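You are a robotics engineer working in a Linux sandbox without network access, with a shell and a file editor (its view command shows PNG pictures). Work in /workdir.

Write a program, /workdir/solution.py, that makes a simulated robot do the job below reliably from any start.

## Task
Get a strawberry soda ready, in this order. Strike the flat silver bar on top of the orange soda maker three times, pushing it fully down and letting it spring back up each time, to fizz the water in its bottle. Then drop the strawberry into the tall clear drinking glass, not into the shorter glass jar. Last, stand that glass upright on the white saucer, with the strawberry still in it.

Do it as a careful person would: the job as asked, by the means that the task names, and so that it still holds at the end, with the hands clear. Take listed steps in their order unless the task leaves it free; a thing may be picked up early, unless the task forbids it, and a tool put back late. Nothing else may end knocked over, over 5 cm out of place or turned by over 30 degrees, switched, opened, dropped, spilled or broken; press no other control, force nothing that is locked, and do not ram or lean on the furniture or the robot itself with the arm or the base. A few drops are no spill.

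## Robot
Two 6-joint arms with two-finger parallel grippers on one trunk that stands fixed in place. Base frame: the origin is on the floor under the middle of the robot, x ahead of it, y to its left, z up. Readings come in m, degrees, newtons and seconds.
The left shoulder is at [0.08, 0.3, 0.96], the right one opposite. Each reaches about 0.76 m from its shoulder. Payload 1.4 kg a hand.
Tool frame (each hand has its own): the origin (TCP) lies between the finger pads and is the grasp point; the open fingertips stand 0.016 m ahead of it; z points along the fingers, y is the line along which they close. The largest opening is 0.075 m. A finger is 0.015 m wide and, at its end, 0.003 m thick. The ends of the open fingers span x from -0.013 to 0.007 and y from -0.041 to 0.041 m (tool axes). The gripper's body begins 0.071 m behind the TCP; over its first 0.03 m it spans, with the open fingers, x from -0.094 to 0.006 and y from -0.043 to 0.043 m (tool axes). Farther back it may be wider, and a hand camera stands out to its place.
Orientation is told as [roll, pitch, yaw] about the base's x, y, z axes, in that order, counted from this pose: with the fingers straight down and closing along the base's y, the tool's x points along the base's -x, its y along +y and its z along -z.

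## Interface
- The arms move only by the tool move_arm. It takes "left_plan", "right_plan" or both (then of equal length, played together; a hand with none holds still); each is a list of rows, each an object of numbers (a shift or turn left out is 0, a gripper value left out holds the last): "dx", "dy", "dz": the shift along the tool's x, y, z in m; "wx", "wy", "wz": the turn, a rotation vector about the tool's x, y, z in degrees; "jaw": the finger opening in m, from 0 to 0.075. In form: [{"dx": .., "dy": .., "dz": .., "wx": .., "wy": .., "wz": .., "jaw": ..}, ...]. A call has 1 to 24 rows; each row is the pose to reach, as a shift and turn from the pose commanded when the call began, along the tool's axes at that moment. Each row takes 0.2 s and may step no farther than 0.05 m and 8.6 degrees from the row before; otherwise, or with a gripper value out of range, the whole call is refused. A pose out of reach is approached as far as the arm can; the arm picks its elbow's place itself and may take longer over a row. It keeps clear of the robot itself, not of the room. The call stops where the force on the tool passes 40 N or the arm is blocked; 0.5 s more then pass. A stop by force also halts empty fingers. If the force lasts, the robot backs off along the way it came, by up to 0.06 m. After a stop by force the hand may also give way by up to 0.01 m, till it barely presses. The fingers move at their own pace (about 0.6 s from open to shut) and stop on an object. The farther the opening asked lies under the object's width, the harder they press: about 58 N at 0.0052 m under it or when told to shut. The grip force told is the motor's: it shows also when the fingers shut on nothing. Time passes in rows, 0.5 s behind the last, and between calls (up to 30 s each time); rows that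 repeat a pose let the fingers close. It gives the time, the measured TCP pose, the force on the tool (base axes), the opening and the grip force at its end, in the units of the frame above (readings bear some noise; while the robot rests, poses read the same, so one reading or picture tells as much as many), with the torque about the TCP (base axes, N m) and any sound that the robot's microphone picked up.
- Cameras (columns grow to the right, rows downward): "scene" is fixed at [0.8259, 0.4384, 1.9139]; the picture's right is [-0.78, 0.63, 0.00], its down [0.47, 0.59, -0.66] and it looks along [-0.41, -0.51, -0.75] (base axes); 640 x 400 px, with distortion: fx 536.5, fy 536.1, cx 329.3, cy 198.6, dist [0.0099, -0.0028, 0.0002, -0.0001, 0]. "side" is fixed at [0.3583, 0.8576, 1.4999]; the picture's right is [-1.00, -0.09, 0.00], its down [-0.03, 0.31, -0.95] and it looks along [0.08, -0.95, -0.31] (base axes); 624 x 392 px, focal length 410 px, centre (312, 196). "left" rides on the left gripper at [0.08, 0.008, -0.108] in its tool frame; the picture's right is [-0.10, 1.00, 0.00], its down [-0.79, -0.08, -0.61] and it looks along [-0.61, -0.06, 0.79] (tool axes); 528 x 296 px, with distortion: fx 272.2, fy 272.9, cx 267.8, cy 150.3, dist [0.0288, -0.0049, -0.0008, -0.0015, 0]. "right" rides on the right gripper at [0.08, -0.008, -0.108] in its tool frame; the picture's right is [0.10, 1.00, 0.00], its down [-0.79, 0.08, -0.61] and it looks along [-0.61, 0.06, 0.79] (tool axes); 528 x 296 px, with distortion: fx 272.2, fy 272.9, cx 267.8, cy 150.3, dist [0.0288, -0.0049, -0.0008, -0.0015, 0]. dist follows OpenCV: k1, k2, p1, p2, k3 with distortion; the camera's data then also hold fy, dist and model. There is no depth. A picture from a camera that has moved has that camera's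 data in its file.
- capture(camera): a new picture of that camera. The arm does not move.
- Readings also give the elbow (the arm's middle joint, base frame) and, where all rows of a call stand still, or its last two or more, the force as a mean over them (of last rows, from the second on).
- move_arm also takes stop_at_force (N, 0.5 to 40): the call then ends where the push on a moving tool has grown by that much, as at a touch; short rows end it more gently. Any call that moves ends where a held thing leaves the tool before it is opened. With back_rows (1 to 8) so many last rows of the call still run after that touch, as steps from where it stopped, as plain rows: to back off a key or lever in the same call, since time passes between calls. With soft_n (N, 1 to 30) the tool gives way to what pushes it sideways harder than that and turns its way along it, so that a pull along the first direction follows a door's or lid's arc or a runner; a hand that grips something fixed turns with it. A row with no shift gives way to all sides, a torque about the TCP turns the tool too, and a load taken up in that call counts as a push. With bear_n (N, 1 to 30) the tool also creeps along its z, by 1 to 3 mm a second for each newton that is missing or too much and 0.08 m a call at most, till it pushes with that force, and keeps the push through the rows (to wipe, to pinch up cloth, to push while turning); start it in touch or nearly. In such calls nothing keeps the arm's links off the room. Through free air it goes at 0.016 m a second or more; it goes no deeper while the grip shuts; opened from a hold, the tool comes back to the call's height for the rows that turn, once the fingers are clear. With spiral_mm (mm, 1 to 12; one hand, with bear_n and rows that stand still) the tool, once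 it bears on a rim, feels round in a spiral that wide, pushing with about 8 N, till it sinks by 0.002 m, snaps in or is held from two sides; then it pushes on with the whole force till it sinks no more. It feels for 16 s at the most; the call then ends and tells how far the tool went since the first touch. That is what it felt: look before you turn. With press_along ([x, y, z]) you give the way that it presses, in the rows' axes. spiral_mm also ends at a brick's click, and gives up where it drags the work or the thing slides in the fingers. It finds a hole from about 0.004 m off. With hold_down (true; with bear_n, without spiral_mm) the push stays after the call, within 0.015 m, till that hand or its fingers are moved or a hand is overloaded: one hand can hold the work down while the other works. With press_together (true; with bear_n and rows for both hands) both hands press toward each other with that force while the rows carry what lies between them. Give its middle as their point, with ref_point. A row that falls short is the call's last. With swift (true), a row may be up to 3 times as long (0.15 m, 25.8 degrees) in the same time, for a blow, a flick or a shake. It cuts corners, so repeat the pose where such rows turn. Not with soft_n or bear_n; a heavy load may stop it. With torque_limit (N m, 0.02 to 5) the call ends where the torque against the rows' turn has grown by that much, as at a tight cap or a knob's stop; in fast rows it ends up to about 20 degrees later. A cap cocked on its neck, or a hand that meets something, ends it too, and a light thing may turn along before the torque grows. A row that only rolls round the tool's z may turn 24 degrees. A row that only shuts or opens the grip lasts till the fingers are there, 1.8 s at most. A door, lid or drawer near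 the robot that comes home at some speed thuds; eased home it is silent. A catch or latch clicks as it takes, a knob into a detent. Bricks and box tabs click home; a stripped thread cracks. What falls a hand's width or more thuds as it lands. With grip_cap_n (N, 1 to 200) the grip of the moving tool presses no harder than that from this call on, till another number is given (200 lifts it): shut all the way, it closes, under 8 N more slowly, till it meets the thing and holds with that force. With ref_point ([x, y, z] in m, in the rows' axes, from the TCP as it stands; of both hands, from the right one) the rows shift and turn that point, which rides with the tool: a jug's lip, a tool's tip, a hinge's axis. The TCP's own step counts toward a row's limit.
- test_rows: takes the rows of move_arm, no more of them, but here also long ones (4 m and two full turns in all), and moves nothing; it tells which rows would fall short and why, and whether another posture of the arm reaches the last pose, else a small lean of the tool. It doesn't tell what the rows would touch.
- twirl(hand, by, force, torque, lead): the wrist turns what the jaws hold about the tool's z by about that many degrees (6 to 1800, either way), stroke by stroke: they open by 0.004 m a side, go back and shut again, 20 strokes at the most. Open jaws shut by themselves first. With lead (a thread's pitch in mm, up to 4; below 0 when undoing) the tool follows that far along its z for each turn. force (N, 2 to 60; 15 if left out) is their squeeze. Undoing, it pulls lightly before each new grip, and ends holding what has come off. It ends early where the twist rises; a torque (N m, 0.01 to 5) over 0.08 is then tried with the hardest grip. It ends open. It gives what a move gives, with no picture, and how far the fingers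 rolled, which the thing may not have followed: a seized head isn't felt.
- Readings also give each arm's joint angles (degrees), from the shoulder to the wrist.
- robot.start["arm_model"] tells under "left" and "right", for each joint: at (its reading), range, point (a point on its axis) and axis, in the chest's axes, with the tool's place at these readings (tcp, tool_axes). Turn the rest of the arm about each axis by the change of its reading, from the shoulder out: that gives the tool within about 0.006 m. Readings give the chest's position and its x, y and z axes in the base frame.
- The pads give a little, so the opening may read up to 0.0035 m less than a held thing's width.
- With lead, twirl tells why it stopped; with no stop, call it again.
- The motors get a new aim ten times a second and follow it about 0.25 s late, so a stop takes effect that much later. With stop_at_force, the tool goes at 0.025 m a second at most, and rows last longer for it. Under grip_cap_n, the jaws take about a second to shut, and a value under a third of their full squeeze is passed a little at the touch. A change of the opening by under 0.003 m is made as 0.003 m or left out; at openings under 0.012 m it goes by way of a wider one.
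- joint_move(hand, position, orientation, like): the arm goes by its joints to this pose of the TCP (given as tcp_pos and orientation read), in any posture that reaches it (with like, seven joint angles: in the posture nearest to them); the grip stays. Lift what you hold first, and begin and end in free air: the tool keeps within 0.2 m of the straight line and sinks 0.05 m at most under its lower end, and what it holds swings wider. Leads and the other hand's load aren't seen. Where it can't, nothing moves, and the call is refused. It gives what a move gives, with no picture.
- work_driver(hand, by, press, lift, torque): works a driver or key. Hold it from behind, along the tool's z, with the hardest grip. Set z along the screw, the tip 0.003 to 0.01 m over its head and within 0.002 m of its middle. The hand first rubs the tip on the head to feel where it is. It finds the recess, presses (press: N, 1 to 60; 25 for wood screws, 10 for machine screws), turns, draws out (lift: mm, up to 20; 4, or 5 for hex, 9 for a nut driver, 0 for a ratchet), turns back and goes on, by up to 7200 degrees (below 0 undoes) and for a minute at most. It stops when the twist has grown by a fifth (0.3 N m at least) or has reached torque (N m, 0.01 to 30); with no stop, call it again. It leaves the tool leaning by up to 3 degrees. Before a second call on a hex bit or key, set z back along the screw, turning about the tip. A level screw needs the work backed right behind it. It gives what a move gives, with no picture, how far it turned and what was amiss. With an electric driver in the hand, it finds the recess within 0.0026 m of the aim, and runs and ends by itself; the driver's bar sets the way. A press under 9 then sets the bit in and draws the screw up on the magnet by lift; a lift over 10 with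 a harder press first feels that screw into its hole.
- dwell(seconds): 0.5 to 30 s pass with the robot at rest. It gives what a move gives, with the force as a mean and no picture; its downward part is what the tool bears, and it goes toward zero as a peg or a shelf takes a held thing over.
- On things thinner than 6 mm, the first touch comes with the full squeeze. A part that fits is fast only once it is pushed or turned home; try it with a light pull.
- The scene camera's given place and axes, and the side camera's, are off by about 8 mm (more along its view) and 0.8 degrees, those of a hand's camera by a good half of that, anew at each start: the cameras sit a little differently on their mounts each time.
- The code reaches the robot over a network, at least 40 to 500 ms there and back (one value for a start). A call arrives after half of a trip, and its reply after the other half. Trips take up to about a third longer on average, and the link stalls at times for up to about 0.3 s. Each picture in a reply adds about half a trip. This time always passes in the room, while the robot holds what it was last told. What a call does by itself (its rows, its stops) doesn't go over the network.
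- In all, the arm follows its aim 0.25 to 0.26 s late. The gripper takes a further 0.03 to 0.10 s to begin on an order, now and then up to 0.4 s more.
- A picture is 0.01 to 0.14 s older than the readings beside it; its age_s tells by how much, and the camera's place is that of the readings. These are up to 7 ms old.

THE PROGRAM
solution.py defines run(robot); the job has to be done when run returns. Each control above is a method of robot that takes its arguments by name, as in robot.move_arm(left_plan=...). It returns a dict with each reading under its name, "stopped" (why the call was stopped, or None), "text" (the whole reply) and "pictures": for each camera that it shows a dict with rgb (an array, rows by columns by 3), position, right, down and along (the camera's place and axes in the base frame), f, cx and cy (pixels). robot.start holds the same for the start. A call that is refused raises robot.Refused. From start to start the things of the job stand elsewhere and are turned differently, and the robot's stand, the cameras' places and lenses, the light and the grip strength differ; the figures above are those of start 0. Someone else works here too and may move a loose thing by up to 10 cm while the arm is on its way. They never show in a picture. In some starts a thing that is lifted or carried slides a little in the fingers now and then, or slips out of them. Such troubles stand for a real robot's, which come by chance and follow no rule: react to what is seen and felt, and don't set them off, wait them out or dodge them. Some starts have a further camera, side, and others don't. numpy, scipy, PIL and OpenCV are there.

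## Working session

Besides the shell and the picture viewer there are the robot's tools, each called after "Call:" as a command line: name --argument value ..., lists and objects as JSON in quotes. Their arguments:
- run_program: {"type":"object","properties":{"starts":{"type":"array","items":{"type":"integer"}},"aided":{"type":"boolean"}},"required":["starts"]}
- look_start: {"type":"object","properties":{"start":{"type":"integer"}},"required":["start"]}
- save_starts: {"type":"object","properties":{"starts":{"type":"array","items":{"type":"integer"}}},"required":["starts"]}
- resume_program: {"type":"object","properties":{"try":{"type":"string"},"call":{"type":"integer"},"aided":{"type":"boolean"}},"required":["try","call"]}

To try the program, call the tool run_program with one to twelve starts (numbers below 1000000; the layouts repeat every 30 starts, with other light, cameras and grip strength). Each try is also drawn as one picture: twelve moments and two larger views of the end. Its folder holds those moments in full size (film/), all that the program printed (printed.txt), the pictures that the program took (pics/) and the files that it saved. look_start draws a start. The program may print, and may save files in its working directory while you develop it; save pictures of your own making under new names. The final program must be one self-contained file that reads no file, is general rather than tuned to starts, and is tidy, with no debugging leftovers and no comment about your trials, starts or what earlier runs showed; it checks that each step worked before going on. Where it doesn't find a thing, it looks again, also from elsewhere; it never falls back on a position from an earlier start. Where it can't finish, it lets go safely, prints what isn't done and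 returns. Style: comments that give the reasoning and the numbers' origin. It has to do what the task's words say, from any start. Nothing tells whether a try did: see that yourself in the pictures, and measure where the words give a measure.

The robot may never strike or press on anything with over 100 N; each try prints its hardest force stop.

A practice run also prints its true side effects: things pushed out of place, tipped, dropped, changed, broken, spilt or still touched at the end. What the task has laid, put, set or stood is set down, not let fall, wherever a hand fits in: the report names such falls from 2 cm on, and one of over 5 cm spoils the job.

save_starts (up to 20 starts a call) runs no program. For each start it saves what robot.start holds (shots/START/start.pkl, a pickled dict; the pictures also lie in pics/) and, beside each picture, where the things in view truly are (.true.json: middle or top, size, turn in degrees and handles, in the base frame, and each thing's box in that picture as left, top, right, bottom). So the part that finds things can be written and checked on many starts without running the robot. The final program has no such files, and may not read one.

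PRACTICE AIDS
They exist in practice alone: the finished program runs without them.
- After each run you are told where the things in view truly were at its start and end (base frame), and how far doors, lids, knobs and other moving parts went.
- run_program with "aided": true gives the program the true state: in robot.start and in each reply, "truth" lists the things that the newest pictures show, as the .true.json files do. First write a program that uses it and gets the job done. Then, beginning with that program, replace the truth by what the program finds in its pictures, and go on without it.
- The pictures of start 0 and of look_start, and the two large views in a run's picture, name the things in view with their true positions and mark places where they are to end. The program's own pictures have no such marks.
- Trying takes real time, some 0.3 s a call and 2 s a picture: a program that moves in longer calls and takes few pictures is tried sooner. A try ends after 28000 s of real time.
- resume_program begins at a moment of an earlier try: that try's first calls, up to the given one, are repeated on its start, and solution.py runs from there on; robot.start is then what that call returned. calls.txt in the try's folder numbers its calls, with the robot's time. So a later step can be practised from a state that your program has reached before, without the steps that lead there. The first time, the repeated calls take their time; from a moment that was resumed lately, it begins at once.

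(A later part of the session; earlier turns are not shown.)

View /workdir/runs/123_start156/film.png

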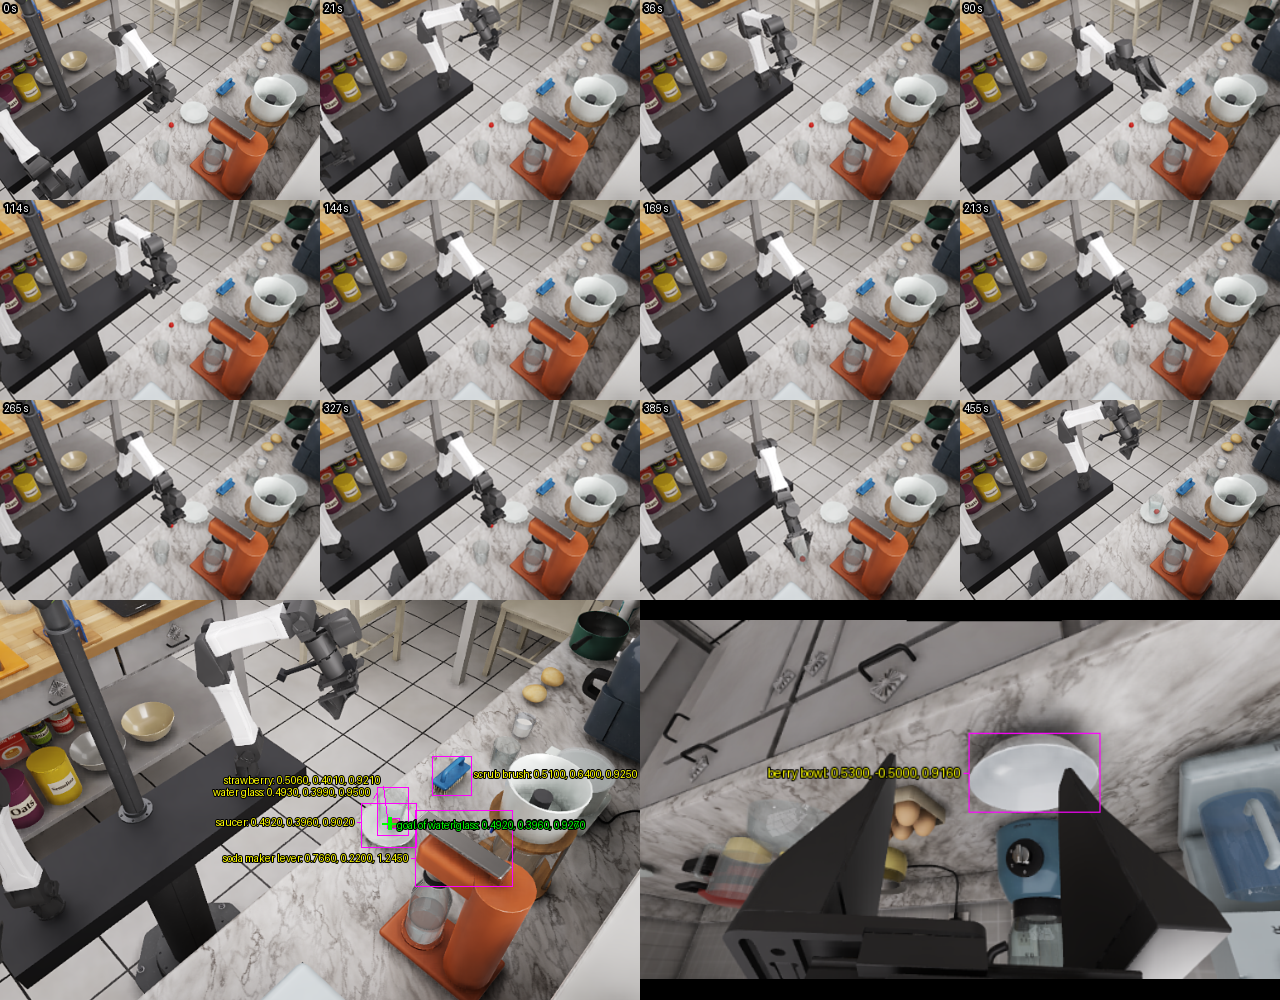

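```bash
cd /workdir; cmp solution.py dev/old/final_c16b.py && echo same; wc -l solution.py; ls runs/123_start156; sed -n 40,70p runs/123_start156/calls.txt | cut -c1-260
```

```text
same
1362 solution.py
calls.txt
film
film.png
pics
printed.txt
solution.py
40 77.5 s capture
41 81.9 s move_arm
42 83.0 s move_arm
43 84.8 s move_arm
44 84.9 s capture
45 87.1 s move_arm
46 87.1 s capture
47 89.7 s move_arm
48 90.7 s move_arm
49 91.9 s move_arm
50 93.5 s move_arm
51 94.3 s move_arm
52 95.2 s move_arm
53 96.9 s move_arm
54 97.7 s move_arm
55 99.3 s move_arm
56 100.1 s move_arm
57 101.0 s move_arm
58 101.8 s move_arm
59 102.7 s move_arm
60 103.9 s move_arm
61 106.9 s move_arm
62 107.8 s move_arm
63 110.0 s move_arm
64 111.6 s dwell
65 111.7 s capture
66 114.5 s move_arm
67 114.6 s capture
68 116.0 s move_arm
69 117.4 s move_arm
70 117.5 s capture
```

```bash
cd /workdir; sed -n 1,420p solution.py
```

```text
"""Fizz the water, drop the strawberry into the glass, stand the glass on the saucer.

The fixed cameras only tell roughly where to look. The arms are soft and their readings are off
by up to a centimetre, so every touch is aimed from the camera on the hand that makes it.
Lengths are in m, in the base frame unless said otherwise.
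"""
import contextlib
import itertools
from dataclasses import dataclass

import cv2
import numpy as np
from scipy.spatial.transform import Rotation

UP = np.array([0.0, 0.0, 1.0])

# Sizes of the kitchen and its things, as measured.
COUNTER = 0.89
GLASS_HEIGHT, GLASS_RADIUS, GLASS_FLOOR = 0.11, 0.036, 0.008
JAR_HEIGHT = 0.085
SAUCER_HEIGHT, SAUCER_RADIUS, SAUCER_FLOOR = 0.023, 0.07, 0.005
BERRY_RADIUS = 0.0135

# Where each arm's upright first axis meets the height of its shoulder.
BASES = {"left": np.array([0.06, 0.3, 0.96]), "right": np.array([0.06, -0.3, 0.96])}


def unit(vectors):
    return vectors / (np.linalg.norm(vectors, axis=-1, keepdims=True) + 1e-12)


def flat(vector):
    return vector * [1.0, 1.0, 0.0]


def apart(a, b):
    """Distance as seen from above."""
    return np.linalg.norm(flat(a - b), axis=-1)


def spread_over(start, end, count):
    """A column of evenly spread values that keeps half a step off both ends."""
    return start + (end - start) * ((np.arange(count) + 0.5) / count)[:, None]


def in_working_area(places):
    """Ahead of the robot's stand, and no farther than a slanted hand reaches at the counter."""
    return (places[..., 0] > 0.25) & (np.minimum(*(apart(places, base) for base in BASES.values())) < 0.69)


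# ---------------------------------------------------------------------------------------------
# Pictures
# ---------------------------------------------------------------------------------------------

class View:
    """One picture with its camera. Fitting needs only the steps across edges in a few layers."""

    def __init__(self, picture, doubt=0.015):
        self.eye = np.array(picture["position"], float)
        # A camera that is turned wrong sees the counter lean, but still from its own true height.
        self.lean, self.doubt = np.zeros(2), doubt  # rad
        self.height, self.height_doubt = self.eye[2] - COUNTER, 0.012
        self.axes = np.array([picture["right"], picture["down"], picture["along"]], float)
        self.focal = np.array([picture["f"], picture.get("fy", picture["f"])], float)
        self.centre = np.array([picture["cx"], picture["cy"]], float)
        self.dist = np.array(picture.get("dist", np.zeros(5)), float)
        # Logarithms make steps independent of the lighting; the 8 tames the grain in shadows.
        red, green, blue = np.moveaxis(np.log(picture["rgb"].astype(np.float32) + 8), 2, 0)
        # The kitchen is mostly grey, so the median of a colour is the camera's cast.
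        warm, yellow = (layer - np.median(layer) for layer in (red - green, green - blue))
        # (warm, yellow) is (1.2, 0.1) on the berry, (0.7, 0.5) on the soda maker and (0.4, 0.6)
        # on wood. In "tint" the marble's brown veins cancel, while glass and china add 0.02 a wall;
        # it is left out on and beside strong colours, which would drown that. Glass dims grey but
        # only dulls orange, so warmth counts as "light", and either shows as a step down.
        loud = cv2.dilate((cv2.blur(warm, (3, 3)) > 0.3).astype(np.uint8), np.ones((5, 5), np.uint8)) > 0
        self.layers = {"light": (red + green + blue) / 3 + np.maximum(warm - 0.15, 0),
                       "tint": np.where(loud, np.nan, green - 0.65 * red - 0.35 * blue),
                       "plain": np.clip((0.3 - np.abs(warm + yellow)) / 0.15, 0, 1),
                       "red": warm - 1.5 * np.maximum(yellow, 0),
                       "orange": np.clip(np.minimum(warm - 0.7 * yellow, yellow - 0.1) / 0.2, 0, 1)}
        self.open = np.ones(red.shape, bool)  # False where the fingers hide the room
        self.blurred = {}

    def trust(self, sighting):
        """Take the counter to lie as it did under a thing that was seen from much the same pose."""
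        up = sighting.axes[:, 2]
        self.lean, self.doubt = up[:2] / up[2], 0.015
        self.height, self.height_doubt = (self.eye - sighting.place) @ up, 0.004
        return self

    def project(self, points):
        seen = (points - self.eye) @ self.axes.T
        depth = np.maximum(seen[..., 2], 0.005)
        x, y = np.clip(seen[..., 0] / depth, -2, 2), np.clip(seen[..., 1] / depth, -2, 2)
        k1, k2, p1, p2, k3 = self.dist
        r2 = x * x + y * y
        radial = 1 + r2 * (k1 + r2 * (k2 + r2 * k3))
        return np.stack([x * radial + 2 * p1 * x * y + p2 * (r2 + 2 * x * x),
                         y * radial + 2 * p2 * x * y + p1 * (r2 + 2 * y * y)], -1) * self.focal + self.centre

    def rays(self, pixels):
        ideal = (np.asarray(pixels, float) - self.centre) / self.focal
        ideal = cv2.undistortPoints(ideal.reshape(-1, 1, 2), np.eye(3), self.dist)[:, 0]
        return unit(np.c_[ideal, np.ones(len(ideal))] @ self.axes)

    def pixels_per_metre(self, points):
        return self.focal[0] / np.maximum((points - self.eye) @ self.axes[2], 0.03)

    def hide(self, points):
        """Leave out what a convex body with these corners covers, and 3 px around it."""
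        covered = np.zeros(self.open.shape, np.uint8)
        cv2.fillConvexPoly(covered, cv2.convexHull(np.round(self.project(points)).astype(np.int32)), 1)
        self.open &= cv2.dilate(covered, np.ones((7, 7), np.uint8)) == 0
        self.blurred = {}

    def sample(self, layer, blur, pixels):
        """Blurred values at rows of pixels; NaN where hidden or outside the picture."""
        if (layer, blur) not in self.blurred:
            known = self.open & np.isfinite(self.layers[layer])
            image = (cv2.GaussianBlur(np.where(known, self.layers[layer], 0), (0, 0), blur)
                     / (cv2.GaussianBlur(known.astype(np.float32), (0, 0), blur) + 1e-6))
            self.blurred[layer, blur] = np.where(known, image, np.nan).astype(np.float32)
        return cv2.remap(self.blurred[layer, blur], pixels.astype(np.float32), None,
                         cv2.INTER_LINEAR, borderValue=np.nan)

    def edge(self, points, inward):
        """Pixels and inward normals of curves (a row each), given the way inward in the room."""
        pixels = self.project(points)
        normals = unit(np.gradient(pixels, axis=1))[..., ::-1] * [1, -1]
        normals *= np.sign((normals * (self.project(points + 1e-3 * inward) - pixels)).sum(-1, keepdims=True))
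        return pixels, normals

    def step(self, layer, edge, width):
        """Inside minus outside, taken `width` px to either side of an edge."""
        pixels, normals = edge
        return (self.sample(layer, 0.6 * width, pixels + width * normals)
                - self.sample(layer, 0.6 * width, pixels - width * normals))

    def groove(self, layer, edge, width):
        """By how much a line is darker than the darker of its two sides, `width` px off."""
        pixels, normals = edge
        inside, line, outside = (self.sample(layer, 0.3 * width, pixels + side * width * normals) for side in (1, 0, -1))
        return np.minimum(inside, outside) - line


def refine(score, starts, spread, widths, count=200):
    """Climb score(tries, width) from each start by the cross-entropy method, from blurred to sharp."""
    noise = np.random.default_rng(0)
    means = np.array(starts, float)[:, None]
    covers = np.diag(np.square(spread))[None]
    for width in np.repeat(widths, 4):
        tries = means + noise.standard_normal((count, len(spread))) @ np.linalg.cholesky(covers).swapaxes(1, 2)
        scores = score(tries.reshape(-1, len(spread)), width).reshape(-1, count, 1)
        steps = np.take_along_axis(tries, np.argsort(-scores, 1)[:, :count // 8], 1) - means
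        covers = 0.3 * covers + 0.7 * steps.swapaxes(1, 2) @ steps / steps.shape[1]
        means = means + steps.mean(1, keepdims=True)
    return means[:, 0]


# ---------------------------------------------------------------------------------------------
# Finding things. A pose is (x, y, z of the foot, lean toward x, lean toward y[, turn]).
# ---------------------------------------------------------------------------------------------

@dataclass
class Sighting:
    place: np.ndarray   # the point under the thing's middle, on what it stands on
    axes: np.ndarray    # columns: the thing's own x, y and up
    score: float        # how well the picture bears it out: 0 not at all, about 0.8 at best
    share: float = 1.0  # the part of its outline that is in view

    def point(self, own):
        return self.place + self.axes @ own


def axes_of(poses):
    up = unit(np.c_[poses[:, 3:5], np.ones(len(poses))])
    turn = poses[:, 5] if poses.shape[1] > 5 else np.zeros(len(poses))
    side = unit(np.cross(up, np.c_[np.cos(turn), np.sin(turn), np.zeros(len(poses))]))
    return np.stack([np.cross(side, up), side, up], -1)


def height_error(view, poses):
    return ((view.eye - poses[:, :3]) * axes_of(poses)[:, :, 2]).sum(1) - view.height


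def oddness(view, poses):
    """Squared standard scores of poses, for things that stand upright on the counter."""
    return ((height_error(view, poses) / view.height_doubt) ** 2
            + ((poses[:, 3:5] - view.lean) ** 2).sum(1) / view.doubt ** 2)


def scatter(view, near, reach, count):
    """Likely poses of something upright, strewn over a disc of the counter."""
    noise = np.random.default_rng(0)
    angle, distance = noise.uniform(0, 2 * np.pi, count), reach * np.sqrt(noise.uniform(0, 1, count))
    poses = np.c_[near[0] + distance * np.cos(angle), near[1] + distance * np.sin(angle), np.zeros(count),
                  noise.normal(view.lean, 0.6 * view.doubt, (count, 2))]
    poses[:, 2] = height_error(view, poses) + noise.normal(0, view.height_doubt / 2, count)
    return poses


class Lathe:
    """Points of a round thing, by radius, angle from the side facing the camera, and height."""

    def __init__(self, view, poses):
        self.foot, self.up = poses[:, None, :3], axes_of(poses)[:, None, :, 2]
        to_eye = view.eye - self.foot
        self.eye_height = (to_eye * self.up).sum(-1, keepdims=True)
        to_eye = to_eye - self.eye_height * self.up
        self.eye_distance = np.linalg.norm(to_eye, axis=-1, keepdims=True)
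        self.near = unit(to_eye)
        self.side = np.cross(self.up, self.near)

    def at(self, radius, angle, height):
        return self.foot + radius * (np.cos(angle) * self.near + np.sin(angle) * self.side) + height * self.up


def like(step, expected):
    """About 1 for a step of the expected size; 0 for none, and for one far too big to be it."""
    ratio = step / expected
    return ratio / (1 + (ratio / 2) ** 4)


def glass_evidence(view, poses, width, height=GLASS_HEIGHT):
    """Rows of signs for a glass at each pose, about 1 each if it is there, and NaN where hidden."""
    def radius(level):
        # Of its hollow. The wall around that is 0.004 thick.
        return 0.026 + 0.006 * (level - GLASS_FLOOR) / (height - GLASS_FLOOR)

    glass = Lathe(view, poses)
    graze = np.arccos(np.clip(radius(glass.eye_height) / glass.eye_distance, -0.99, 0.99))
    levels = spread_over(GLASS_FLOOR, height, 12)
    signs = []
    for hand in (1, -1):
        # From outside, each side shows as a step to darker, then a dark line where the tint sets in.
        outer, inner = (view.edge(glass.at(radius(levels) + wall, hand * graze, levels), -hand * glass.side)
                        for wall in (0.004, 0.0))
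        signs += [np.tanh(-view.step("light", outer, width) / 0.15),
                  np.tanh(view.groove("light", inner, 2 * width) / 0.1),
                  like(view.step("tint", inner, width), 0.03)]
    near = spread_over(-0.85, 0.85, 12) * graze
    far = np.pi + spread_over(-0.85, 0.85, 12) * (np.pi - graze)
    # Across the floor's edge and either half of the rim, one more wall lies toward the other end.
    for angles, level, other in ((near, GLASS_FLOOR, height), (near, height, GLASS_FLOOR),
                                 (far, height, GLASS_FLOOR)):
        arc = glass.at(radius(level), angles, level)
        edge = view.edge(arc, glass.at(radius(other), angles, other) - arc)
        signs.append(like(view.step("tint", edge, width), 0.02))
    # Jugs and bottles look much alike, but they stand on wood or coloured plastic.
    ground = view.sample("plain", 2, view.project(glass.at(0.04, spread_over(-2, 2, 10), 0)))
    return np.hstack(signs) * np.minimum(np.nan_to_num(ground, nan=1).mean(1, keepdims=True) + 0.2, 1)


def jar_evidence(view, poses, width):
    return glass_evidence(view, poses, width, JAR_HEIGHT)


def saucer_evidence(view, poses, width):
    """The rim is a little greener than the counter, and brighter (all that is left in glare)."""
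    saucer = Lathe(view, poses)
    rim = saucer.at(SAUCER_RADIUS, spread_over(-np.pi, np.pi, 48), SAUCER_HEIGHT)
    edge = view.edge(rim, saucer.at(0, 0, SAUCER_HEIGHT) - rim)
    return (like(view.step("tint", edge, width), 0.02) + np.tanh(view.step("light", edge, width) / 0.15)) / 2


def best_apart(poses, scores, count):
    """The best poses of those that lie 0.015 or more from a better one."""
    chosen = []
    while len(chosen) < count and np.isfinite(scores).any():
        chosen.append(poses[np.argmax(scores)])
        scores = np.where(np.linalg.norm(poses[:, :3] - chosen[-1][:3], axis=1) < 0.015, -np.inf, scores)
    return chosen


def search(view, evidence, near, reach, keep=5):
    """The best few fits of a round thing within `reach` of `near`, best first."""
    def fit(poses, width, hidden=0.0):
        return np.nan_to_num(evidence(view, poses, width), nan=hidden).mean(1) - 0.008 * oddness(view, poses)

    def score(poses, width, hidden=0.0):
        # Things mostly stay put, so a fit well over 0.015 from `near` has to be better by 0.12.
        return fit(poses, width, hidden) + 0.12 / (1 + (apart(poses[:, :3], near) / 0.015) ** 2)

    def fair(poses, width):
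        # Hidden signs count half of what true ones do, else the fit would shrink from what hides it.
        return score(poses, width, hidden=0.3)

    # From 8 mm, which draws in a rough guess, to 2 mm; but never finer than colours are sharp.
    widths = np.maximum(np.array([0.008, 0.005, 0.003, 0.002]) * view.pixels_per_metre(near), [3, 2.5, 2, 1.5])
    poses = np.vstack([scatter(view, near, 0.02, 2000), scatter(view, near, reach, int(min(4e5 * reach ** 2, 40000)))])
    poses = poses[in_working_area(poses[:, :3])][:30000]  # cv2.remap takes under 32768 rows
    if len(poses) == 0:
        return []
    spread = np.array([0.008] * 3 + [0.6 * view.doubt] * 2)
    poses = refine(score, best_apart(poses, score(poses, widths[0]), 24), spread, widths[:2], 64)
    poses = refine(fair, best_apart(poses, score(poses, widths[1]), keep), spread / 2, widths[1:], 128)
    poses = poses[np.argsort(-fair(poses, widths[2]))]
    shares = np.isfinite(evidence(view, poses, widths[3])).mean(1)
    found = map(Sighting, poses[:, :3], axes_of(poses), fit(poses, widths[2]), shares)
    return [sighting for sighting in found if apart(sighting.place, near) < reach + 0.02 and in_working_area(sighting.place)]


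def find_saucers(view, near, reach):
    return search(view, saucer_evidence, near, reach)


def find_glasses(view, near, reach):
    return search(view, glass_evidence, near, reach)


def find_jars(view, near):
    return search(view, jar_evidence, near, 0.04, keep=2)


def is_jar(view, glass):
    """The jar is the same glass but shorter. The more of a glass is hidden, the better it fits as one, too."""
    margin = 0.09 + 0.3 * (1 - glass.share)
    return any(jar.score > glass.score + margin for jar in find_jars(view, glass.place))


def likely_glasses(views, places):
    """Of these places, those that the views together show to have the glass, the likeliest first."""
    def support(view, place):
        # Bare counter fits with up to 0.25. The jar fits as a glass, too, but by some 0.1 better as a jar.
        glass = search(view, glass_evidence, place, 0.04, keep=2)
        if not glass or glass[0].score < 0.25:
            return 0.0
        as_jar = max([glass[0].score] + [jar.score for jar in find_jars(view, glass[0].place)])
        return max(glass[0].score - 0.25 - 3 * (as_jar - glass[0].score), 0)

    totals = np.array([sum(support(view, place) for view in views) for place in places])
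    return [places[k] for k in np.argsort(-totals) if totals[k] > 0.15]


# The berry's side, as (radius, height over its centre) when it stands on its leaves.
BERRY_PROFILE = np.array([(0.007, -0.0145), (0.0135, -0.0075), (0.011, 0.0045), (0.0025, 0.0155)])


def berry_extent(cosines):
    """How far the berry reaches from its centre in directions at these cosines to its axis."""
    cosines = np.clip(cosines, -1, 1)[..., None]
    return (BERRY_PROFILE[:, 0] * np.sqrt(1 - cosines ** 2) + BERRY_PROFILE[:, 1] * cosines).max(-1)


def fit_berry(view, outline):
    """Place the berry so that it touches all planes that touch the outline, however it lies."""
    rays = view.rays(outline)
    middle = unit(rays.mean(0))
    across = unit(np.cross(middle, view.axes[0]))
    angles = spread_over(0, 2 * np.pi, 24)
    ways = np.cos(angles) * across + np.sin(angles) * np.cross(middle, across)
    slopes = (rays @ ways.T) / (rays @ middle)[:, None]
    # Where the outline runs along a finger or the picture's edge, it isn't the berry's own.
    free = cv2.erode(view.open.astype(np.uint8), np.ones((5, 5), np.uint8), borderValue=0)
    columns, rows = outline[slopes.argmax(0)].T
    own = free[rows, columns] > 0
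    if own.sum() < 10:
        return None
    normals = unit(ways - slopes.max(0)[:, None] * middle)[own]
    distance = BERRY_RADIUS / np.mean(slopes.max(0))
    # The outline is good to about a pixel as a whole. The counter's height is the second gauge of
    # distance, good to 8 mm and to what the camera's doubtful tilt makes of the way there.
    edge_doubt = (distance / view.focal[0] + 0.0002) * np.sqrt(len(normals)) / 2
    counter_doubt = 0.008 + view.doubt * distance * np.linalg.norm(flat(middle))
    lies = np.vstack([UP, unit(np.random.default_rng(0).standard_normal((150, 3)))])
    depths = berry_extent(-lies[:, 2])
    system = np.vstack([normals / edge_doubt, UP / counter_doubt])
    wanted = np.vstack([-berry_extent(normals @ lies.T) / edge_doubt,
                        (COUNTER + depths - view.eye[2]) / counter_doubt])
    centres = np.linalg.lstsq(system, wanted, rcond=None)[0]
    misfits = ((system @ centres - wanted) ** 2).sum(0)
    misfits[1:] += 0.15  # it stands unless the outline says otherwise
    best = np.argmin(misfits)
    return Sighting(view.eye + centres[:, best] - depths[best] * UP, np.eye(3),
                    0.8 * np.exp(-misfits[best] / 20), own.mean())


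def find_berries(view, near, reach, redness=1.0):
    red = cv2.GaussianBlur(view.layers["red"], (0, 0), 0.7) / redness
    # The orange soda maker has reddish specks, a third as red as the berry that they would stick to.
    _, patches = cv2.connectedComponents((red > 0.25).astype(np.uint8))
    parts = np.isin(patches, patches[red > np.maximum(0.25, 0.4 * cv2.dilate(red, np.ones((35, 35))))])
    # Seen from its stalk, the ring of leaves cuts the red in two; gaps of up to 0.006 are bridged.
    bridge = cv2.getStructuringElement(cv2.MORPH_ELLIPSE, (min(int(0.006 * view.pixels_per_metre(near)), 15) | 1,) * 2)
    whole = cv2.morphologyEx(parts.astype(np.uint8), cv2.MORPH_CLOSE, bridge)
    outlines, _ = cv2.findContours(whole & view.open, cv2.RETR_EXTERNAL, cv2.CHAIN_APPROX_NONE)
    found = []
    for outline in outlines:
        left, top, width, height = cv2.boundingRect(outline)
        if cv2.contourArea(outline) >= 12 and red[top:top + height, left:left + width].max() > 0.55:
            found.append(fit_berry(view, outline[:, 0]))
    return sorted((berry for berry in found if berry and apart(berry.place, near) < reach),
                  key=lambda berry: -berry.score)


def over_berry(view):
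    """The line of sight over the top of the berry in a held glass, at worst the steepest in view."""
    # The hand's camera hangs upside down, and the glass fills the middle of its picture.
    column = int(view.centre[0])
    red = view.layers["red"][:int(view.centre[1]), column - 70:column + 70]
    # Where the berry is pale, so is its edge; but orange seen through the glass never passes 0.25.
    _, patches = cv2.connectedComponents((red > np.clip(0.4 * np.percentile(red, 99), 0.15, 0.25)).astype(np.uint8))
    cores = np.bincount(patches[red > 0.25], minlength=1)
    row = np.nonzero(patches == cores.argmax())[0].max() + 1 if cores.max() > 100 else 0
    return view.rays([(column, row)])[0]


def block(low, high, rounding=0.0):
    """Points that span a box with rounded edges."""
    low, high = np.array(low), np.array(high)
    corner = (high - low) / 2 - rounding + rounding * unit(np.array(list(itertools.product((0, 1), repeat=3)))[1:])
    return np.vstack([(low + high) / 2 + corner * signs for signs in itertools.product((-1, 1), repeat=3)])


def pillar(x, *rings):
    """Points that span an upright round part, from its rings' (radius, height)."""
    angles = spread_over(0, 2 * np.pi, 20)
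    return np.vstack([np.c_[x + radius * np.cos(angles), radius * np.sin(angles), np.full(20, height)]
                      for radius, height in rings])
```

```bash
cd /workdir; sed -n 420,900p solution.py
```

```text
# The soda maker (x runs from its middle to its back), fitted to its outline in pictures. Each part
# has 1 if it is orange, and hides those before it: plate, column, bottle, head, bar.
MAKER_PARTS = [(block((-0.12, -0.065, 0.0), (0.12, 0.065, 0.02), 0.008), 1),
               (pillar(0.066, (0.048, 0.02), (0.048, 0.329)), 1),
               (pillar(-0.05, (0.04, 0.025), (0.04, 0.135), (0.019, 0.27)), 0),
               (block((-0.087, -0.037, 0.27), (0.05, 0.037, 0.329), 0.015), 1),
               (block((-0.1, -0.018, 0.352), (0.065, 0.018, 0.362)), 0)]
BAR_END = np.array([-0.09, 0.0, 0.362])  # on top of the bar, 0.01 from its free end


def find_makers(view, near, reach):
    """Draw the soda maker over the picture, and move it till it covers the orange."""
    orange = cv2.dilate(view.layers["orange"], np.ones((3, 3), np.uint8))  # its edges shine white
    gain = ((np.round(2 * orange) - 1) * view.open).astype(np.float32)
    size = np.count_nonzero(gain > 0)
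    if size < 300:
        return []

    def tally(poses):
        """For each pose: the pixels in view that it covers, and of these the orange less the rest."""
        axes = axes_of(poses).transpose(0, 2, 1)
        corners = [np.round(16 * view.project(poses[:, None, :3] + points @ axes)).astype(np.int32)
                   for points, _ in MAKER_PARTS]
        for k in range(len(poses)):
            drawn = np.zeros(gain.shape, np.uint8)
            for pixels, (_, colour) in zip(corners, MAKER_PARTS):
                cv2.fillConvexPoly(drawn, cv2.convexHull(pixels[k]), colour, cv2.LINE_8, 4)
            drawn &= view.open
            area = cv2.countNonZero(drawn)
            yield area, cv2.mean(gain, drawn)[0] * area

    def score(poses, _=None):
        # Its bottle faces the robot, give or take 0.3 rad.
        covered = np.array([value for _, value in tally(poses)]) / size
        return covered - 0.003 * (oddness(view, poses) + (poses[:, 5] / 0.3) ** 2)

    poses = np.pad(scatter(view, near, reach, 1500), ((0, 0), (0, 1)))
    spread = [0.02, 0.02, 0.012, 0.5 * view.doubt, 0.5 * view.doubt, 0.15]
    pose = refine(score, [poses[np.argmax(score(poses))]], spread, [None] * 4)
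    area, value = next(tally(pose))
    return [Sighting(pose[0, :3], axes_of(pose)[0], 0.8 * value / max(area, 1000))]


# ---------------------------------------------------------------------------------------------
# The arms. A hand's pose is (place of the TCP, tool axes as columns).
# ---------------------------------------------------------------------------------------------

FINGERS_DOWN = np.diag([-1.0, 1.0, -1.0])
CAMERA_AT = np.array([0.08, 0.0, -0.108])  # tool frame
TRAVEL_HEIGHT = 1.055                      # of the TCP: the fingertips pass 0.04 over the glass
WIDE_OPEN = 0.075

# From the robot's arm_model: first axis to shoulder, upper arm, forearm (set off from the elbow's
# zero by BEND), the link between the wrist's pitch and yaw, and that yaw axis in the tool frame.
SHOULDER, UPPER_ARM, FOREARM, BEND, WRIST_LINK = 0.02, 0.264, 0.2522, np.radians(13.76), 0.074
WRIST_AT = np.array([-0.0438, 0.0, -0.1664])
# Joint ranges, less room for the corrections that come on top of a plan.
JOINTS_LOW = np.radians([-100, -70, 35, -83, -75, -108])
JOINTS_HIGH = np.radians([100, 105, 163, 83, 75, 108])
STRETCHED = 45  # with its elbow at less, the arm is all but straight, and the hand lags its readings by a second

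# One finger as the hand's camera sees it: (x, y beyond its inner face, z) in the tool frame.
FINGER_INNER = np.array([(-0.004, 0.0004, 0.016), (-0.013, -0.0012, 0.0), (-0.024, -0.0004, -0.0125),
                         (-0.035, 0.0012, -0.025), (-0.06, 0.0016, -0.04)])
FINGER_OUTER = np.array([(0.004, 0.0046, 0.015), (0.0045, 0.0066, 0.0), (0.005, 0.0122, -0.02),
                         (0.006, 0.0198, -0.04)])
FINGER_TIP = np.array([(0.003, 0.0, 0.016), (0.003, 0.003, 0.016)])
FINGER_ROOT = np.array([(x, y, -0.06) for x in (0.007, -0.08) for y in (0.0, 0.026)])


def toward(heading):
    return np.array([np.cos(np.radians(heading)), np.sin(np.radians(heading)), 0.0])


def attitude(heading, tilt):
    """Tool axes with a level grip, the fingers raised by `tilt` degrees from down toward `heading`."""
    return Rotation.from_euler("ZY", [heading, -tilt], degrees=True).as_matrix() @ FINGERS_DOWN


def heading_and_tilt(axes):
    heading = np.degrees(np.arctan2(-axes[0, 1], axes[1, 1]))
    return heading, np.degrees(np.arctan2(axes[:, 2] @ toward(heading), -axes[2, 2]))


def turn_between(axes, other):
    """The rotation vector from one set of axes to another, in the former."""
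    return Rotation.from_matrix(axes.T @ other).as_rotvec()


def straight(start, end, pace):
    """Poses on a straight line, at most `pace` apart and turning 190 degrees for each m of it."""
    turn = turn_between(start[1], end[1])
    count = int(np.ceil(max(np.linalg.norm(end[0] - start[0]), 0.3 * np.linalg.norm(turn), 1e-6) / pace))
    return [(start[0] + part * (end[0] - start[0]), start[1] @ Rotation.from_rotvec(part * turn).as_matrix())
            for part in np.arange(1, count + 1) / count]


def along(corners, count):
    """Evenly spaced points of a broken line."""
    way = np.r_[0, np.cumsum(np.linalg.norm(np.diff(corners, axis=0), axis=1))]
    return np.stack([np.interp(np.linspace(0, way[-1], count), way, column) for column in corners.T], 1)


def on_fingers(points, gap):
    """Points of the one finger, placed on each of the two."""
    return [(points + [0, gap / 2, 0]) * [1, hand, 1] for hand in (1, -1)]


def hand_points(gap):
    """Points all over the hand, in the tool frame: fingers, body and wrist, camera on its stalk."""
    finger = np.vstack([along(FINGER_INNER, 9), along(FINGER_OUTER, 7), FINGER_ROOT])
    body = list(itertools.product(np.linspace(-0.094, 0.006, 6), np.linspace(-0.05, 0.05, 5), (-0.071, -0.1, -0.14)))
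    stalk = along(np.array([(0.0, 0.0, -0.12), CAMERA_AT]), 5)
    return np.vstack([*on_fingers(finger, gap), body, stalk, block(CAMERA_AT - 0.02, CAMERA_AT + 0.02, 0.01)])


class Setback(Exception):
    """This attempt has failed; the step starts again from a fresh look."""


class Arm:
    """One arm. Its joints are soft, so it keeps apart what it was told (aim) and where it is."""

    def __init__(self, robot, side):
        self.robot, self.side, self.base = robot, side, BASES[side]
        self.outward = 1 if side == "left" else -1
        self.mount_error = np.zeros(3)  # where the camera sits, less where it is said to; tool frame
        self.load = None                # the name of what it holds
        self.read(robot.start)
        self.aim = self.place, self.axes

    def read(self, reply):
        self.place = np.array(reply[self.side + "_tcp_pos"], float)
        self.axes = Rotation.from_euler("xyz", reply[self.side + "_orientation"], degrees=True).as_matrix() @ FINGERS_DOWN
        self.gap, self.squeeze = reply[self.side + "_finger_gap"], reply[self.side + "_grasp_force"]

    # Geometry

    def heading_to(self, place):
        return np.degrees(np.arctan2(place[1] - self.base[1], place[0] - self.base[0]))

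    def joints(self, place, axes):
        """Joint angles for a pose, elbow up. Beyond reach, those of the stretched arm."""
        wrist, fingers = place + axes @ WRIST_AT - self.base, axes[:, 2]
        out = unit(flat(wrist))
        across = np.cross(UP, out)
        pitch = np.arctan2(fingers @ out, fingers[2]) % (2 * np.pi)
        link = np.sin(pitch) * out + np.cos(pitch) * UP
        ahead, above = wrist @ out - WRIST_LINK * np.sin(pitch) - SHOULDER, wrist[2] - WRIST_LINK * np.cos(pitch)
        elbow = np.arccos(np.clip((ahead ** 2 + above ** 2 - UPPER_ARM ** 2 - FOREARM ** 2)
                                  / (2 * UPPER_ARM * FOREARM), -1, 1))
        shoulder = np.arctan2(ahead, above) - np.arctan2(FOREARM * np.sin(elbow), UPPER_ARM + FOREARM * np.cos(elbow))
        yaw = np.arcsin(np.clip(fingers @ across, -1, 1))
        unrolled = across * np.cos(yaw) - link * np.sin(yaw)
        roll = np.arctan2(np.cross(unrolled, axes[:, 1]) @ fingers, unrolled @ axes[:, 1])
        return np.array([np.arctan2(out[1], out[0]), shoulder, elbow + BEND, pitch - shoulder - elbow - BEND, yaw, roll])

    def pose_at(self, joints):
        swing, shoulder, elbow, wrist, yaw, roll = joints
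        out = toward(np.degrees(swing))
        upper, fore, link = (np.sin(angle) * out + np.cos(angle) * UP
                             for angle in (shoulder, shoulder + elbow - BEND, shoulder + elbow + wrist))
        fingers = link * np.cos(yaw) + np.cross(UP, out) * np.sin(yaw)
        unrolled = np.cross(UP, out) * np.cos(yaw) - link * np.sin(yaw)
        closing = unrolled * np.cos(roll) + np.cross(fingers, unrolled) * np.sin(roll)
        axes = np.stack([np.cross(closing, fingers), closing, fingers], 1)
        return self.base + SHOULDER * out + UPPER_ARM * upper + FOREARM * fore + WRIST_LINK * link - axes @ WRIST_AT, axes

    def elbow(self, place, axes):
        return np.degrees(self.joints(place, axes)[2])

    def reaches(self, place, axes):
        joints = self.joints(place, axes)
        return bool(np.all((JOINTS_LOW < joints) & (joints < JOINTS_HIGH)))

    def steepest(self, place, heading, least_tilt):
        """The pose here with the least tilt that is in reach (raised fingers reach farther), or None."""
        poses = ((place, attitude(heading, tilt)) for tilt in np.arange(least_tilt, 121, 5))
        return next((pose for pose in poses if self.reaches(*pose) and self.elbow(*pose) > STRETCHED), None)

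    def over(self, place, axes):
        """The pose at travelling height straight above this one, or None."""
        heading, tilt = heading_and_tilt(axes)
        return (self.steepest(flat(place) + TRAVEL_HEIGHT * UP, heading, tilt)
                or self.steepest(flat(place) + TRAVEL_HEIGHT * UP, self.heading_to(place), 20))

    def drawn_in(self, heading):
        """A pose from which the arm can swing round clear of all that stands on the counter."""
        return self.base + 0.25 * toward(heading) + 0.15 * UP, attitude(heading, 25)

    # Moving

    def follow(self, poses, jaw=None, **options):
        """Aim at the poses in turn, and give the last reply. Only a blow may end in a stop."""
        for first in range(0, len(poses), 24):
            batch, (origin, axes) = poses[first:first + 24], self.aim
            rows = [dict(zip(("dx", "dy", "dz", "wx", "wy", "wz"),
                             map(float, [*axes.T @ (place - origin), *np.degrees(turn_between(axes, turned))])),
                         **({} if jaw is None else {"jaw": float(jaw)})) for place, turned in batch]
            reply = self.robot.move_arm(**{self.side + "_plan": rows}, **options)
            self.read(reply)
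            # After a stop, or a row that fell short, the robot aims at where the hand has got to.
            cut_short = reply["stopped"] or "out of reach" in reply["text"]
            self.aim = (self.place, self.axes) if cut_short else batch[-1]
            # Fingers that have lost their load shut further or go slack (they then read 0.3 N at most).
            if self.load and (self.gap < self.held_gap - 0.01 or self.squeeze < 0.4):
                lost, self.load = self.load, None
                raise Setback(f"the {lost} slipped out of the fingers")
            if reply["stopped"] and not options.get("swift"):
                raise Setback(reply["stopped"])
        return reply

    def hang_free(self):
        """In free air a hand rests within 0.008 and 0.025 rad of its aim; any more is our error since a stop."""
        turn = Rotation.from_rotvec(np.clip(turn_between(self.axes, self.aim[1]), -0.025, 0.025))
        self.aim = self.place + np.clip(self.aim[0] - self.place, -0.008, 0.008), self.axes @ turn.as_matrix()

    def line(self, place, axes, pace=0.03, **options):
        return self.follow(straight(self.aim, (place, axes), pace), **options)

    def swing(self, place, axes, pace=0.04, **options):
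        """Go by even turns of the joints: unlike a straight line, that never leaves the arm's reach."""
        start, end = self.joints(*self.aim), self.joints(place, axes)
        for count in itertools.count(1):
            poses = [self.aim] + [self.pose_at(joints) for joints in np.linspace(start, end, count + 1)[1:]]
            if all(len(straight(a, b, pace)) == 1 for a, b in zip(poses, poses[1:])):
                return self.follow(poses[1:], **options)

    def glide(self, place, axes, **options):
        """Go straight, which keeps the height and stays over the counter, if all the way is in reach."""
        in_reach = all(self.reaches(*pose) for pose in straight(self.aim, (place, axes), 0.03))
        return (self.line if in_reach else self.swing)(place, axes, **options)

    def shift(self, place, axes=None, pace=0.02, **options):
        """Move the aim by what the hand lacks to this pose, which makes up for its sag."""
        turned = self.aim[1] if axes is None else axes @ self.axes.T @ self.aim[1]
        return self.line(self.aim[0] + place - self.place, turned, pace, **options)

    def settle(self, place, axes=None, within=0.002):
        """Shift till the hand is there. Friction swallows small moves, but a turn back may go twice too far."""
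        lack = np.zeros(3)
        for _ in range(6):
            before, lack = lack, place - self.place
            if np.linalg.norm(lack) > within:
                self.shift(self.place + (lack / 2 if lack @ before < 0 else lack), axes)

    def grip(self, name, force, least, most):
        """Shut the fingers on a thing whose width is between `least` and `most`."""
        self.follow([self.aim], 0.0, grip_cap_n=force)
        if not least < self.gap < most:
            raise Setback(f"the fingers missed the {name}")
        self.load, self.held_gap = name, self.gap

    def pinch(self, name, force, least, most):
        """Take a soft thing lightly, whose width is between `least` and `most`.

        The fingers move by 0.003 or not at all, whatever the cap on their force. When they rest on a
        thing and are still short of their aim, they make such a step, which crushes it. So they are
        never aimed under the width that it may have, and a hold gets no new order. As they end up to
        0.0015 to either side of their aim, the closings narrow that width down, till one of them holds.
        """
        afar = self.gap
        for attempt in range(80):
            with contextlib.suppress(Setback):  # a grip this light may be reported as lost while it holds
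                self.follow([self.aim], most, grip_cap_n=force)
            if self.squeeze > 2:
                self.load, self.held_gap = name, self.gap
                return
            # Thing and pads give under 0.0005 for each N, and the squeeze may read 0.4 N too low.
            most = min(most, self.gap + 0.0005 * (self.squeeze + 0.4))
            self.release(afar - 0.001 * (attempt % 4))  # the next steps then end elsewhere
            if most < least:
                break
        raise Setback(f"the fingers missed the {name}")

    def release(self, jaw):
        self.load = None
        self.follow([self.aim], jaw)

    # Seeing

    def snapshot(self):
        if self.elbow(self.place, self.axes) < STRETCHED + 5:
            self.read(self.robot.dwell(seconds=1.0))
        return self.robot.capture(camera=self.side)["pictures"][self.side], self.place, self.axes, self.gap

    def view(self, picture, place, axes, gap):
        picture = {**picture, "position": picture["position"] + axes @ self.mount_error}
        view = View(picture, doubt=0.055)  # the hand is turned 2 to 6 degrees off its reading
        for finger in on_fingers(np.vstack([FINGER_INNER, FINGER_OUTER, FINGER_ROOT]), gap):
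            view.hide(place + finger @ axes.T)
        return view

    def look(self):
        return self.view(*self.snapshot())

    def calibrate(self, snapshots):
        """Find where the camera sits on the hand, from the edges of the dark fingers."""
        views = [(View(picture), *rest) for picture, *rest in snapshots]
        edges = ((along(FINGER_INNER, 16), (0, 1, 0)), (along(FINGER_OUTER, 20), (0, -1, 0)),
                 (along(FINGER_TIP, 3), (0, 0, -1)))

        def score(errors, width):
            steps = [view.step("light", view.edge(place + (points - errors[:, None]) @ axes.T,
                                                  axes @ (np.array(inward) * [1, hand, 1])), width)
                     for view, place, axes, gap in views for curve, inward in edges
                     for hand, points in zip((1, -1), on_fingers(curve, gap))]
            return np.tanh(-np.nan_to_num(np.hstack(steps)) / 0.8).mean(1)

        self.mount_error = refine(score, [np.zeros(3)], [0.006] * 3, [8, 4, 2, 1.5])[0]


# ---------------------------------------------------------------------------------------------
# The job
# ---------------------------------------------------------------------------------------------

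class Unfinished(Exception):
    """The job can't be taken further."""


MAKER, BERRY, GLASS, SAUCER = "soda maker", "strawberry", "glass", "saucer"
FINDERS = {MAKER: find_makers, BERRY: find_berries, GLASS: find_glasses, SAUCER: find_saucers}
ENOUGH = {MAKER: 0.55, BERRY: 0.5, GLASS: 0.37, SAUCER: 0.4}  # the least scores that count as seen
SIZES = {GLASS: (GLASS_RADIUS, GLASS_HEIGHT), SAUCER: (SAUCER_RADIUS, SAUCER_HEIGHT)}
COUNTER_MIDDLE = np.array([0.5, 0.0, COUNTER])
NUDGED = 0.14  # how far from its last place a thing is sought: someone's 0.1 m, and our own error

BERRY_JAW = 0.049                           # leaves 0.011 a side
BERRY_PAD = np.array([-0.001, 0.0, 0.008])  # the spot of the pads that takes the berry; tool frame
BERRY_WAIST = 0.013                         # its height then, which leaves the tips 0.004 off the counter
GLASS_WAIST = 0.062  # over the glass's centre of weight, and the gripper's body clears the rim by 0.012
CARRY_LIFT = SAUCER_HEIGHT + 0.015  # clears the saucer, yet a glass that slides right down is still held


@dataclass
class Hold:
    """How the glass sits in the hand."""
    foot: np.ndarray     # its foot, in the tool frame
    tilt: float          # the hand's tilt that keeps it upright
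    berry: float = None  # how high over the foot the top of the berry in it was first seen
    slid: float = 0.0
    setbacks: int = 0

    def pose(self, place, heading):
        """The hand's pose that has the glass upright with its foot at this place."""
        axes = attitude(heading, self.tilt)
        return place - axes @ self.foot, axes

    def watch(self, arm):
        """Follow the glass as it slides. That hardly shows on the glass, but well on the berry in it."""
        view, foot = arm.look(), arm.place + arm.axes @ self.foot
        ray = over_berry(view)
        level = view.eye[2] + apart(view.eye, foot) * ray[2] / np.linalg.norm(flat(ray)) - foot[2]
        if self.berry is None:
            self.berry = level
        self.foot = self.foot + (level - self.berry) * UP @ arm.axes
        self.slid += self.berry - level
        # Held near its rim, the glass hangs askew by up to 12 degrees; so it is put down and gripped anew.
        if self.slid > 0.01:
            self.slid = 0.0
            raise Setback("the glass has slid in the fingers")


class Job:
    def __init__(self, robot):
        self.robot = robot
        self.arms = [Arm(robot, side) for side in BASES]
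        self.working = None         # the arm that is out; the other is parked
        self.places = {}            # where each thing was last seen
        self.sought = set(FINDERS)  # the things that are yet to be found, or found again
        self.surveys = 0
        self.views = []             # the pictures of the last survey
        self.surveyed = set()       # the things that these have yet to be searched for
        self.swerve = 0             # degrees by which the hand heads off the straight way to a thing
        self.strikes = 0
        self.misses = []            # the headings from which the berry, as it lies now, has been missed
        self.handled = False        # whether the fingers have been at the berry
        self.berry_in = False
        self.at_glass = False       # whether the working hand's fingers are at or round the glass
        self.hold = None

    # Getting about

    def rise(self, arm):
        for _ in range(2):
            if arm.place[2] < TRAVEL_HEIGHT - 0.025:
                arm.line(*(arm.over(arm.place, arm.axes) or arm.drawn_in(arm.heading_to(arm.place))))
            arm.hang_free()

    def park(self):
        arm = self.working
        self.rise(arm)
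        arm.swing(*arm.drawn_in(arm.heading_to(arm.place)))
        arm.swing(*arm.drawn_in(35 * arm.outward))
        self.working = None

    def travel(self, arm, place, axes, jaw=WIDE_OPEN):
        """Take a hand to a pose at travelling height or above."""
        if self.working not in (None, arm):
            self.park()
        self.working = arm
        self.rise(arm)
        here, there = arm.heading_to(arm.place), arm.heading_to(place)
        if max(arm.place[2], place[2]) > TRAVEL_HEIGHT + 0.1:  # to or from the bar
            arm.swing(*arm.drawn_in(here))
            arm.swing(*arm.drawn_in(there))
        arm.glide(place, axes, jaw=None if arm.load else jaw)

    def nearest(self, place):
        return min(self.arms, key=lambda arm: apart(arm.base, place))

    def clearance(self, arm, poses, gap, foot, *others):
        """The least room between the hand at these poses and the appliances, its own arm or these things.

        The counter is taken to be level with the foot that the poses aim at, as that errs with them.
        """
        maker = self.places[MAKER]
        # Upright cylinders, as (place, radius, height over the counter): the soda maker's plate, bottle
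        # and column, its neighbours in the row of appliances, and the arm's own post.
        around = [(maker + [-0.05, 0, 0], 0.095, 0.02), (maker + [-0.05, 0, 0], 0.055, 0.365),
                  (maker + [0.06, 0, 0], 0.06, 0.365), (maker + [0, 0.35, 0], 0.15, 0.365),
                  (maker + [0, -0.35, 0], 0.15, 0.365), (arm.base, 0.05, 0.35)]
        around += [(self.places[name], *SIZES[name]) for name in others]
        points = np.vstack([place + hand_points(gap) @ axes.T for place, axes in poses])
        return min(np.maximum(apart(points, place) - radius, points[:, 2] - foot[2] - height).min()
                   for place, radius, height in around)

    def free_spots(self, *others):
        """Places clear of these things and as far out as glass and saucer, from the middle outward."""
        ahead = (self.places[GLASS][0] + self.places[SAUCER][0]) / 2
        spots = (np.array([ahead, aside, COUNTER]) for aside in sorted(np.arange(-0.3, 0.31, 0.02), key=abs))
        return [spot for spot in spots if all(apart(spot, self.places[name]) > 0.13 for name in others)]

    # Looking

    def survey(self):
        """Sweep the counter with each hand's camera."""
        self.views = []
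        for arm in self.arms:
            snapshots = []
            for heading in ((10, -20, -45), (25, -5, -33))[self.surveys % 2]:
                self.travel(arm, *arm.drawn_in(heading * arm.outward))
                snapshots.append(arm.snapshot())
            # Each pose of the arms hides another part of the counter from the fixed cameras.
            self.views += [View(self.robot.capture(camera=camera)["pictures"][camera])
                           for camera in ("scene", "side") if camera in self.robot.start["pictures"]]
            if not self.surveys:
                arm.calibrate(snapshots)
            self.views += [arm.view(*snapshot) for snapshot in snapshots]
        self.surveys += 1
        self.surveyed = set(self.sought)

    def leads(self, name):
        """Places that the last survey points to, those with the most support first."""
        least = 0.8 * ENOUGH[name]  # a lead only has to be worth a closer look
        seen = [sighting for view in self.views for sighting in FINDERS[name](view, COUNTER_MIDDLE, 0.6)
                if sighting.score > least and self.in_front(name, sighting.place)]
        places = np.array([sighting.place for sighting in seen]).reshape(-1, 3)
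        weights = np.array([(sighting.score - least) ** 2 for sighting in seen])
        close = apart(places[:, None], places[None]) < 0.06
        leads = []
        while weights.any() and len(leads) < (6 if name == GLASS else 3):
            members = close[np.argmax(close @ weights)]
            leads.append(flat(np.average(places, 0, weights * members)) + COUNTER * UP)
            weights[members] = 0
        # The glass is faint, and any one picture may have things that look more like it.
        return likely_glasses(self.views, leads) if name == GLASS else leads

    def in_front(self, name, place):
        """Loose things stand before the row of appliances, whose jugs and bottles look much like the glass."""
        return name == MAKER or place[0] < self.places[MAKER][0] - 0.12

    def may_be(self, name, view, sighting):
        """Rule out look-alikes. A glass that is seen again where it just was needn't be told from the jar."""
        return self.in_front(name, sighting.place) and not (name == GLASS and name in self.sought
                                                            and is_jar(view, sighting))

    def vantage(self, arm, name, place):
        """A pose whose camera has the thing whole in view, between and just under the fingertips."""
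```

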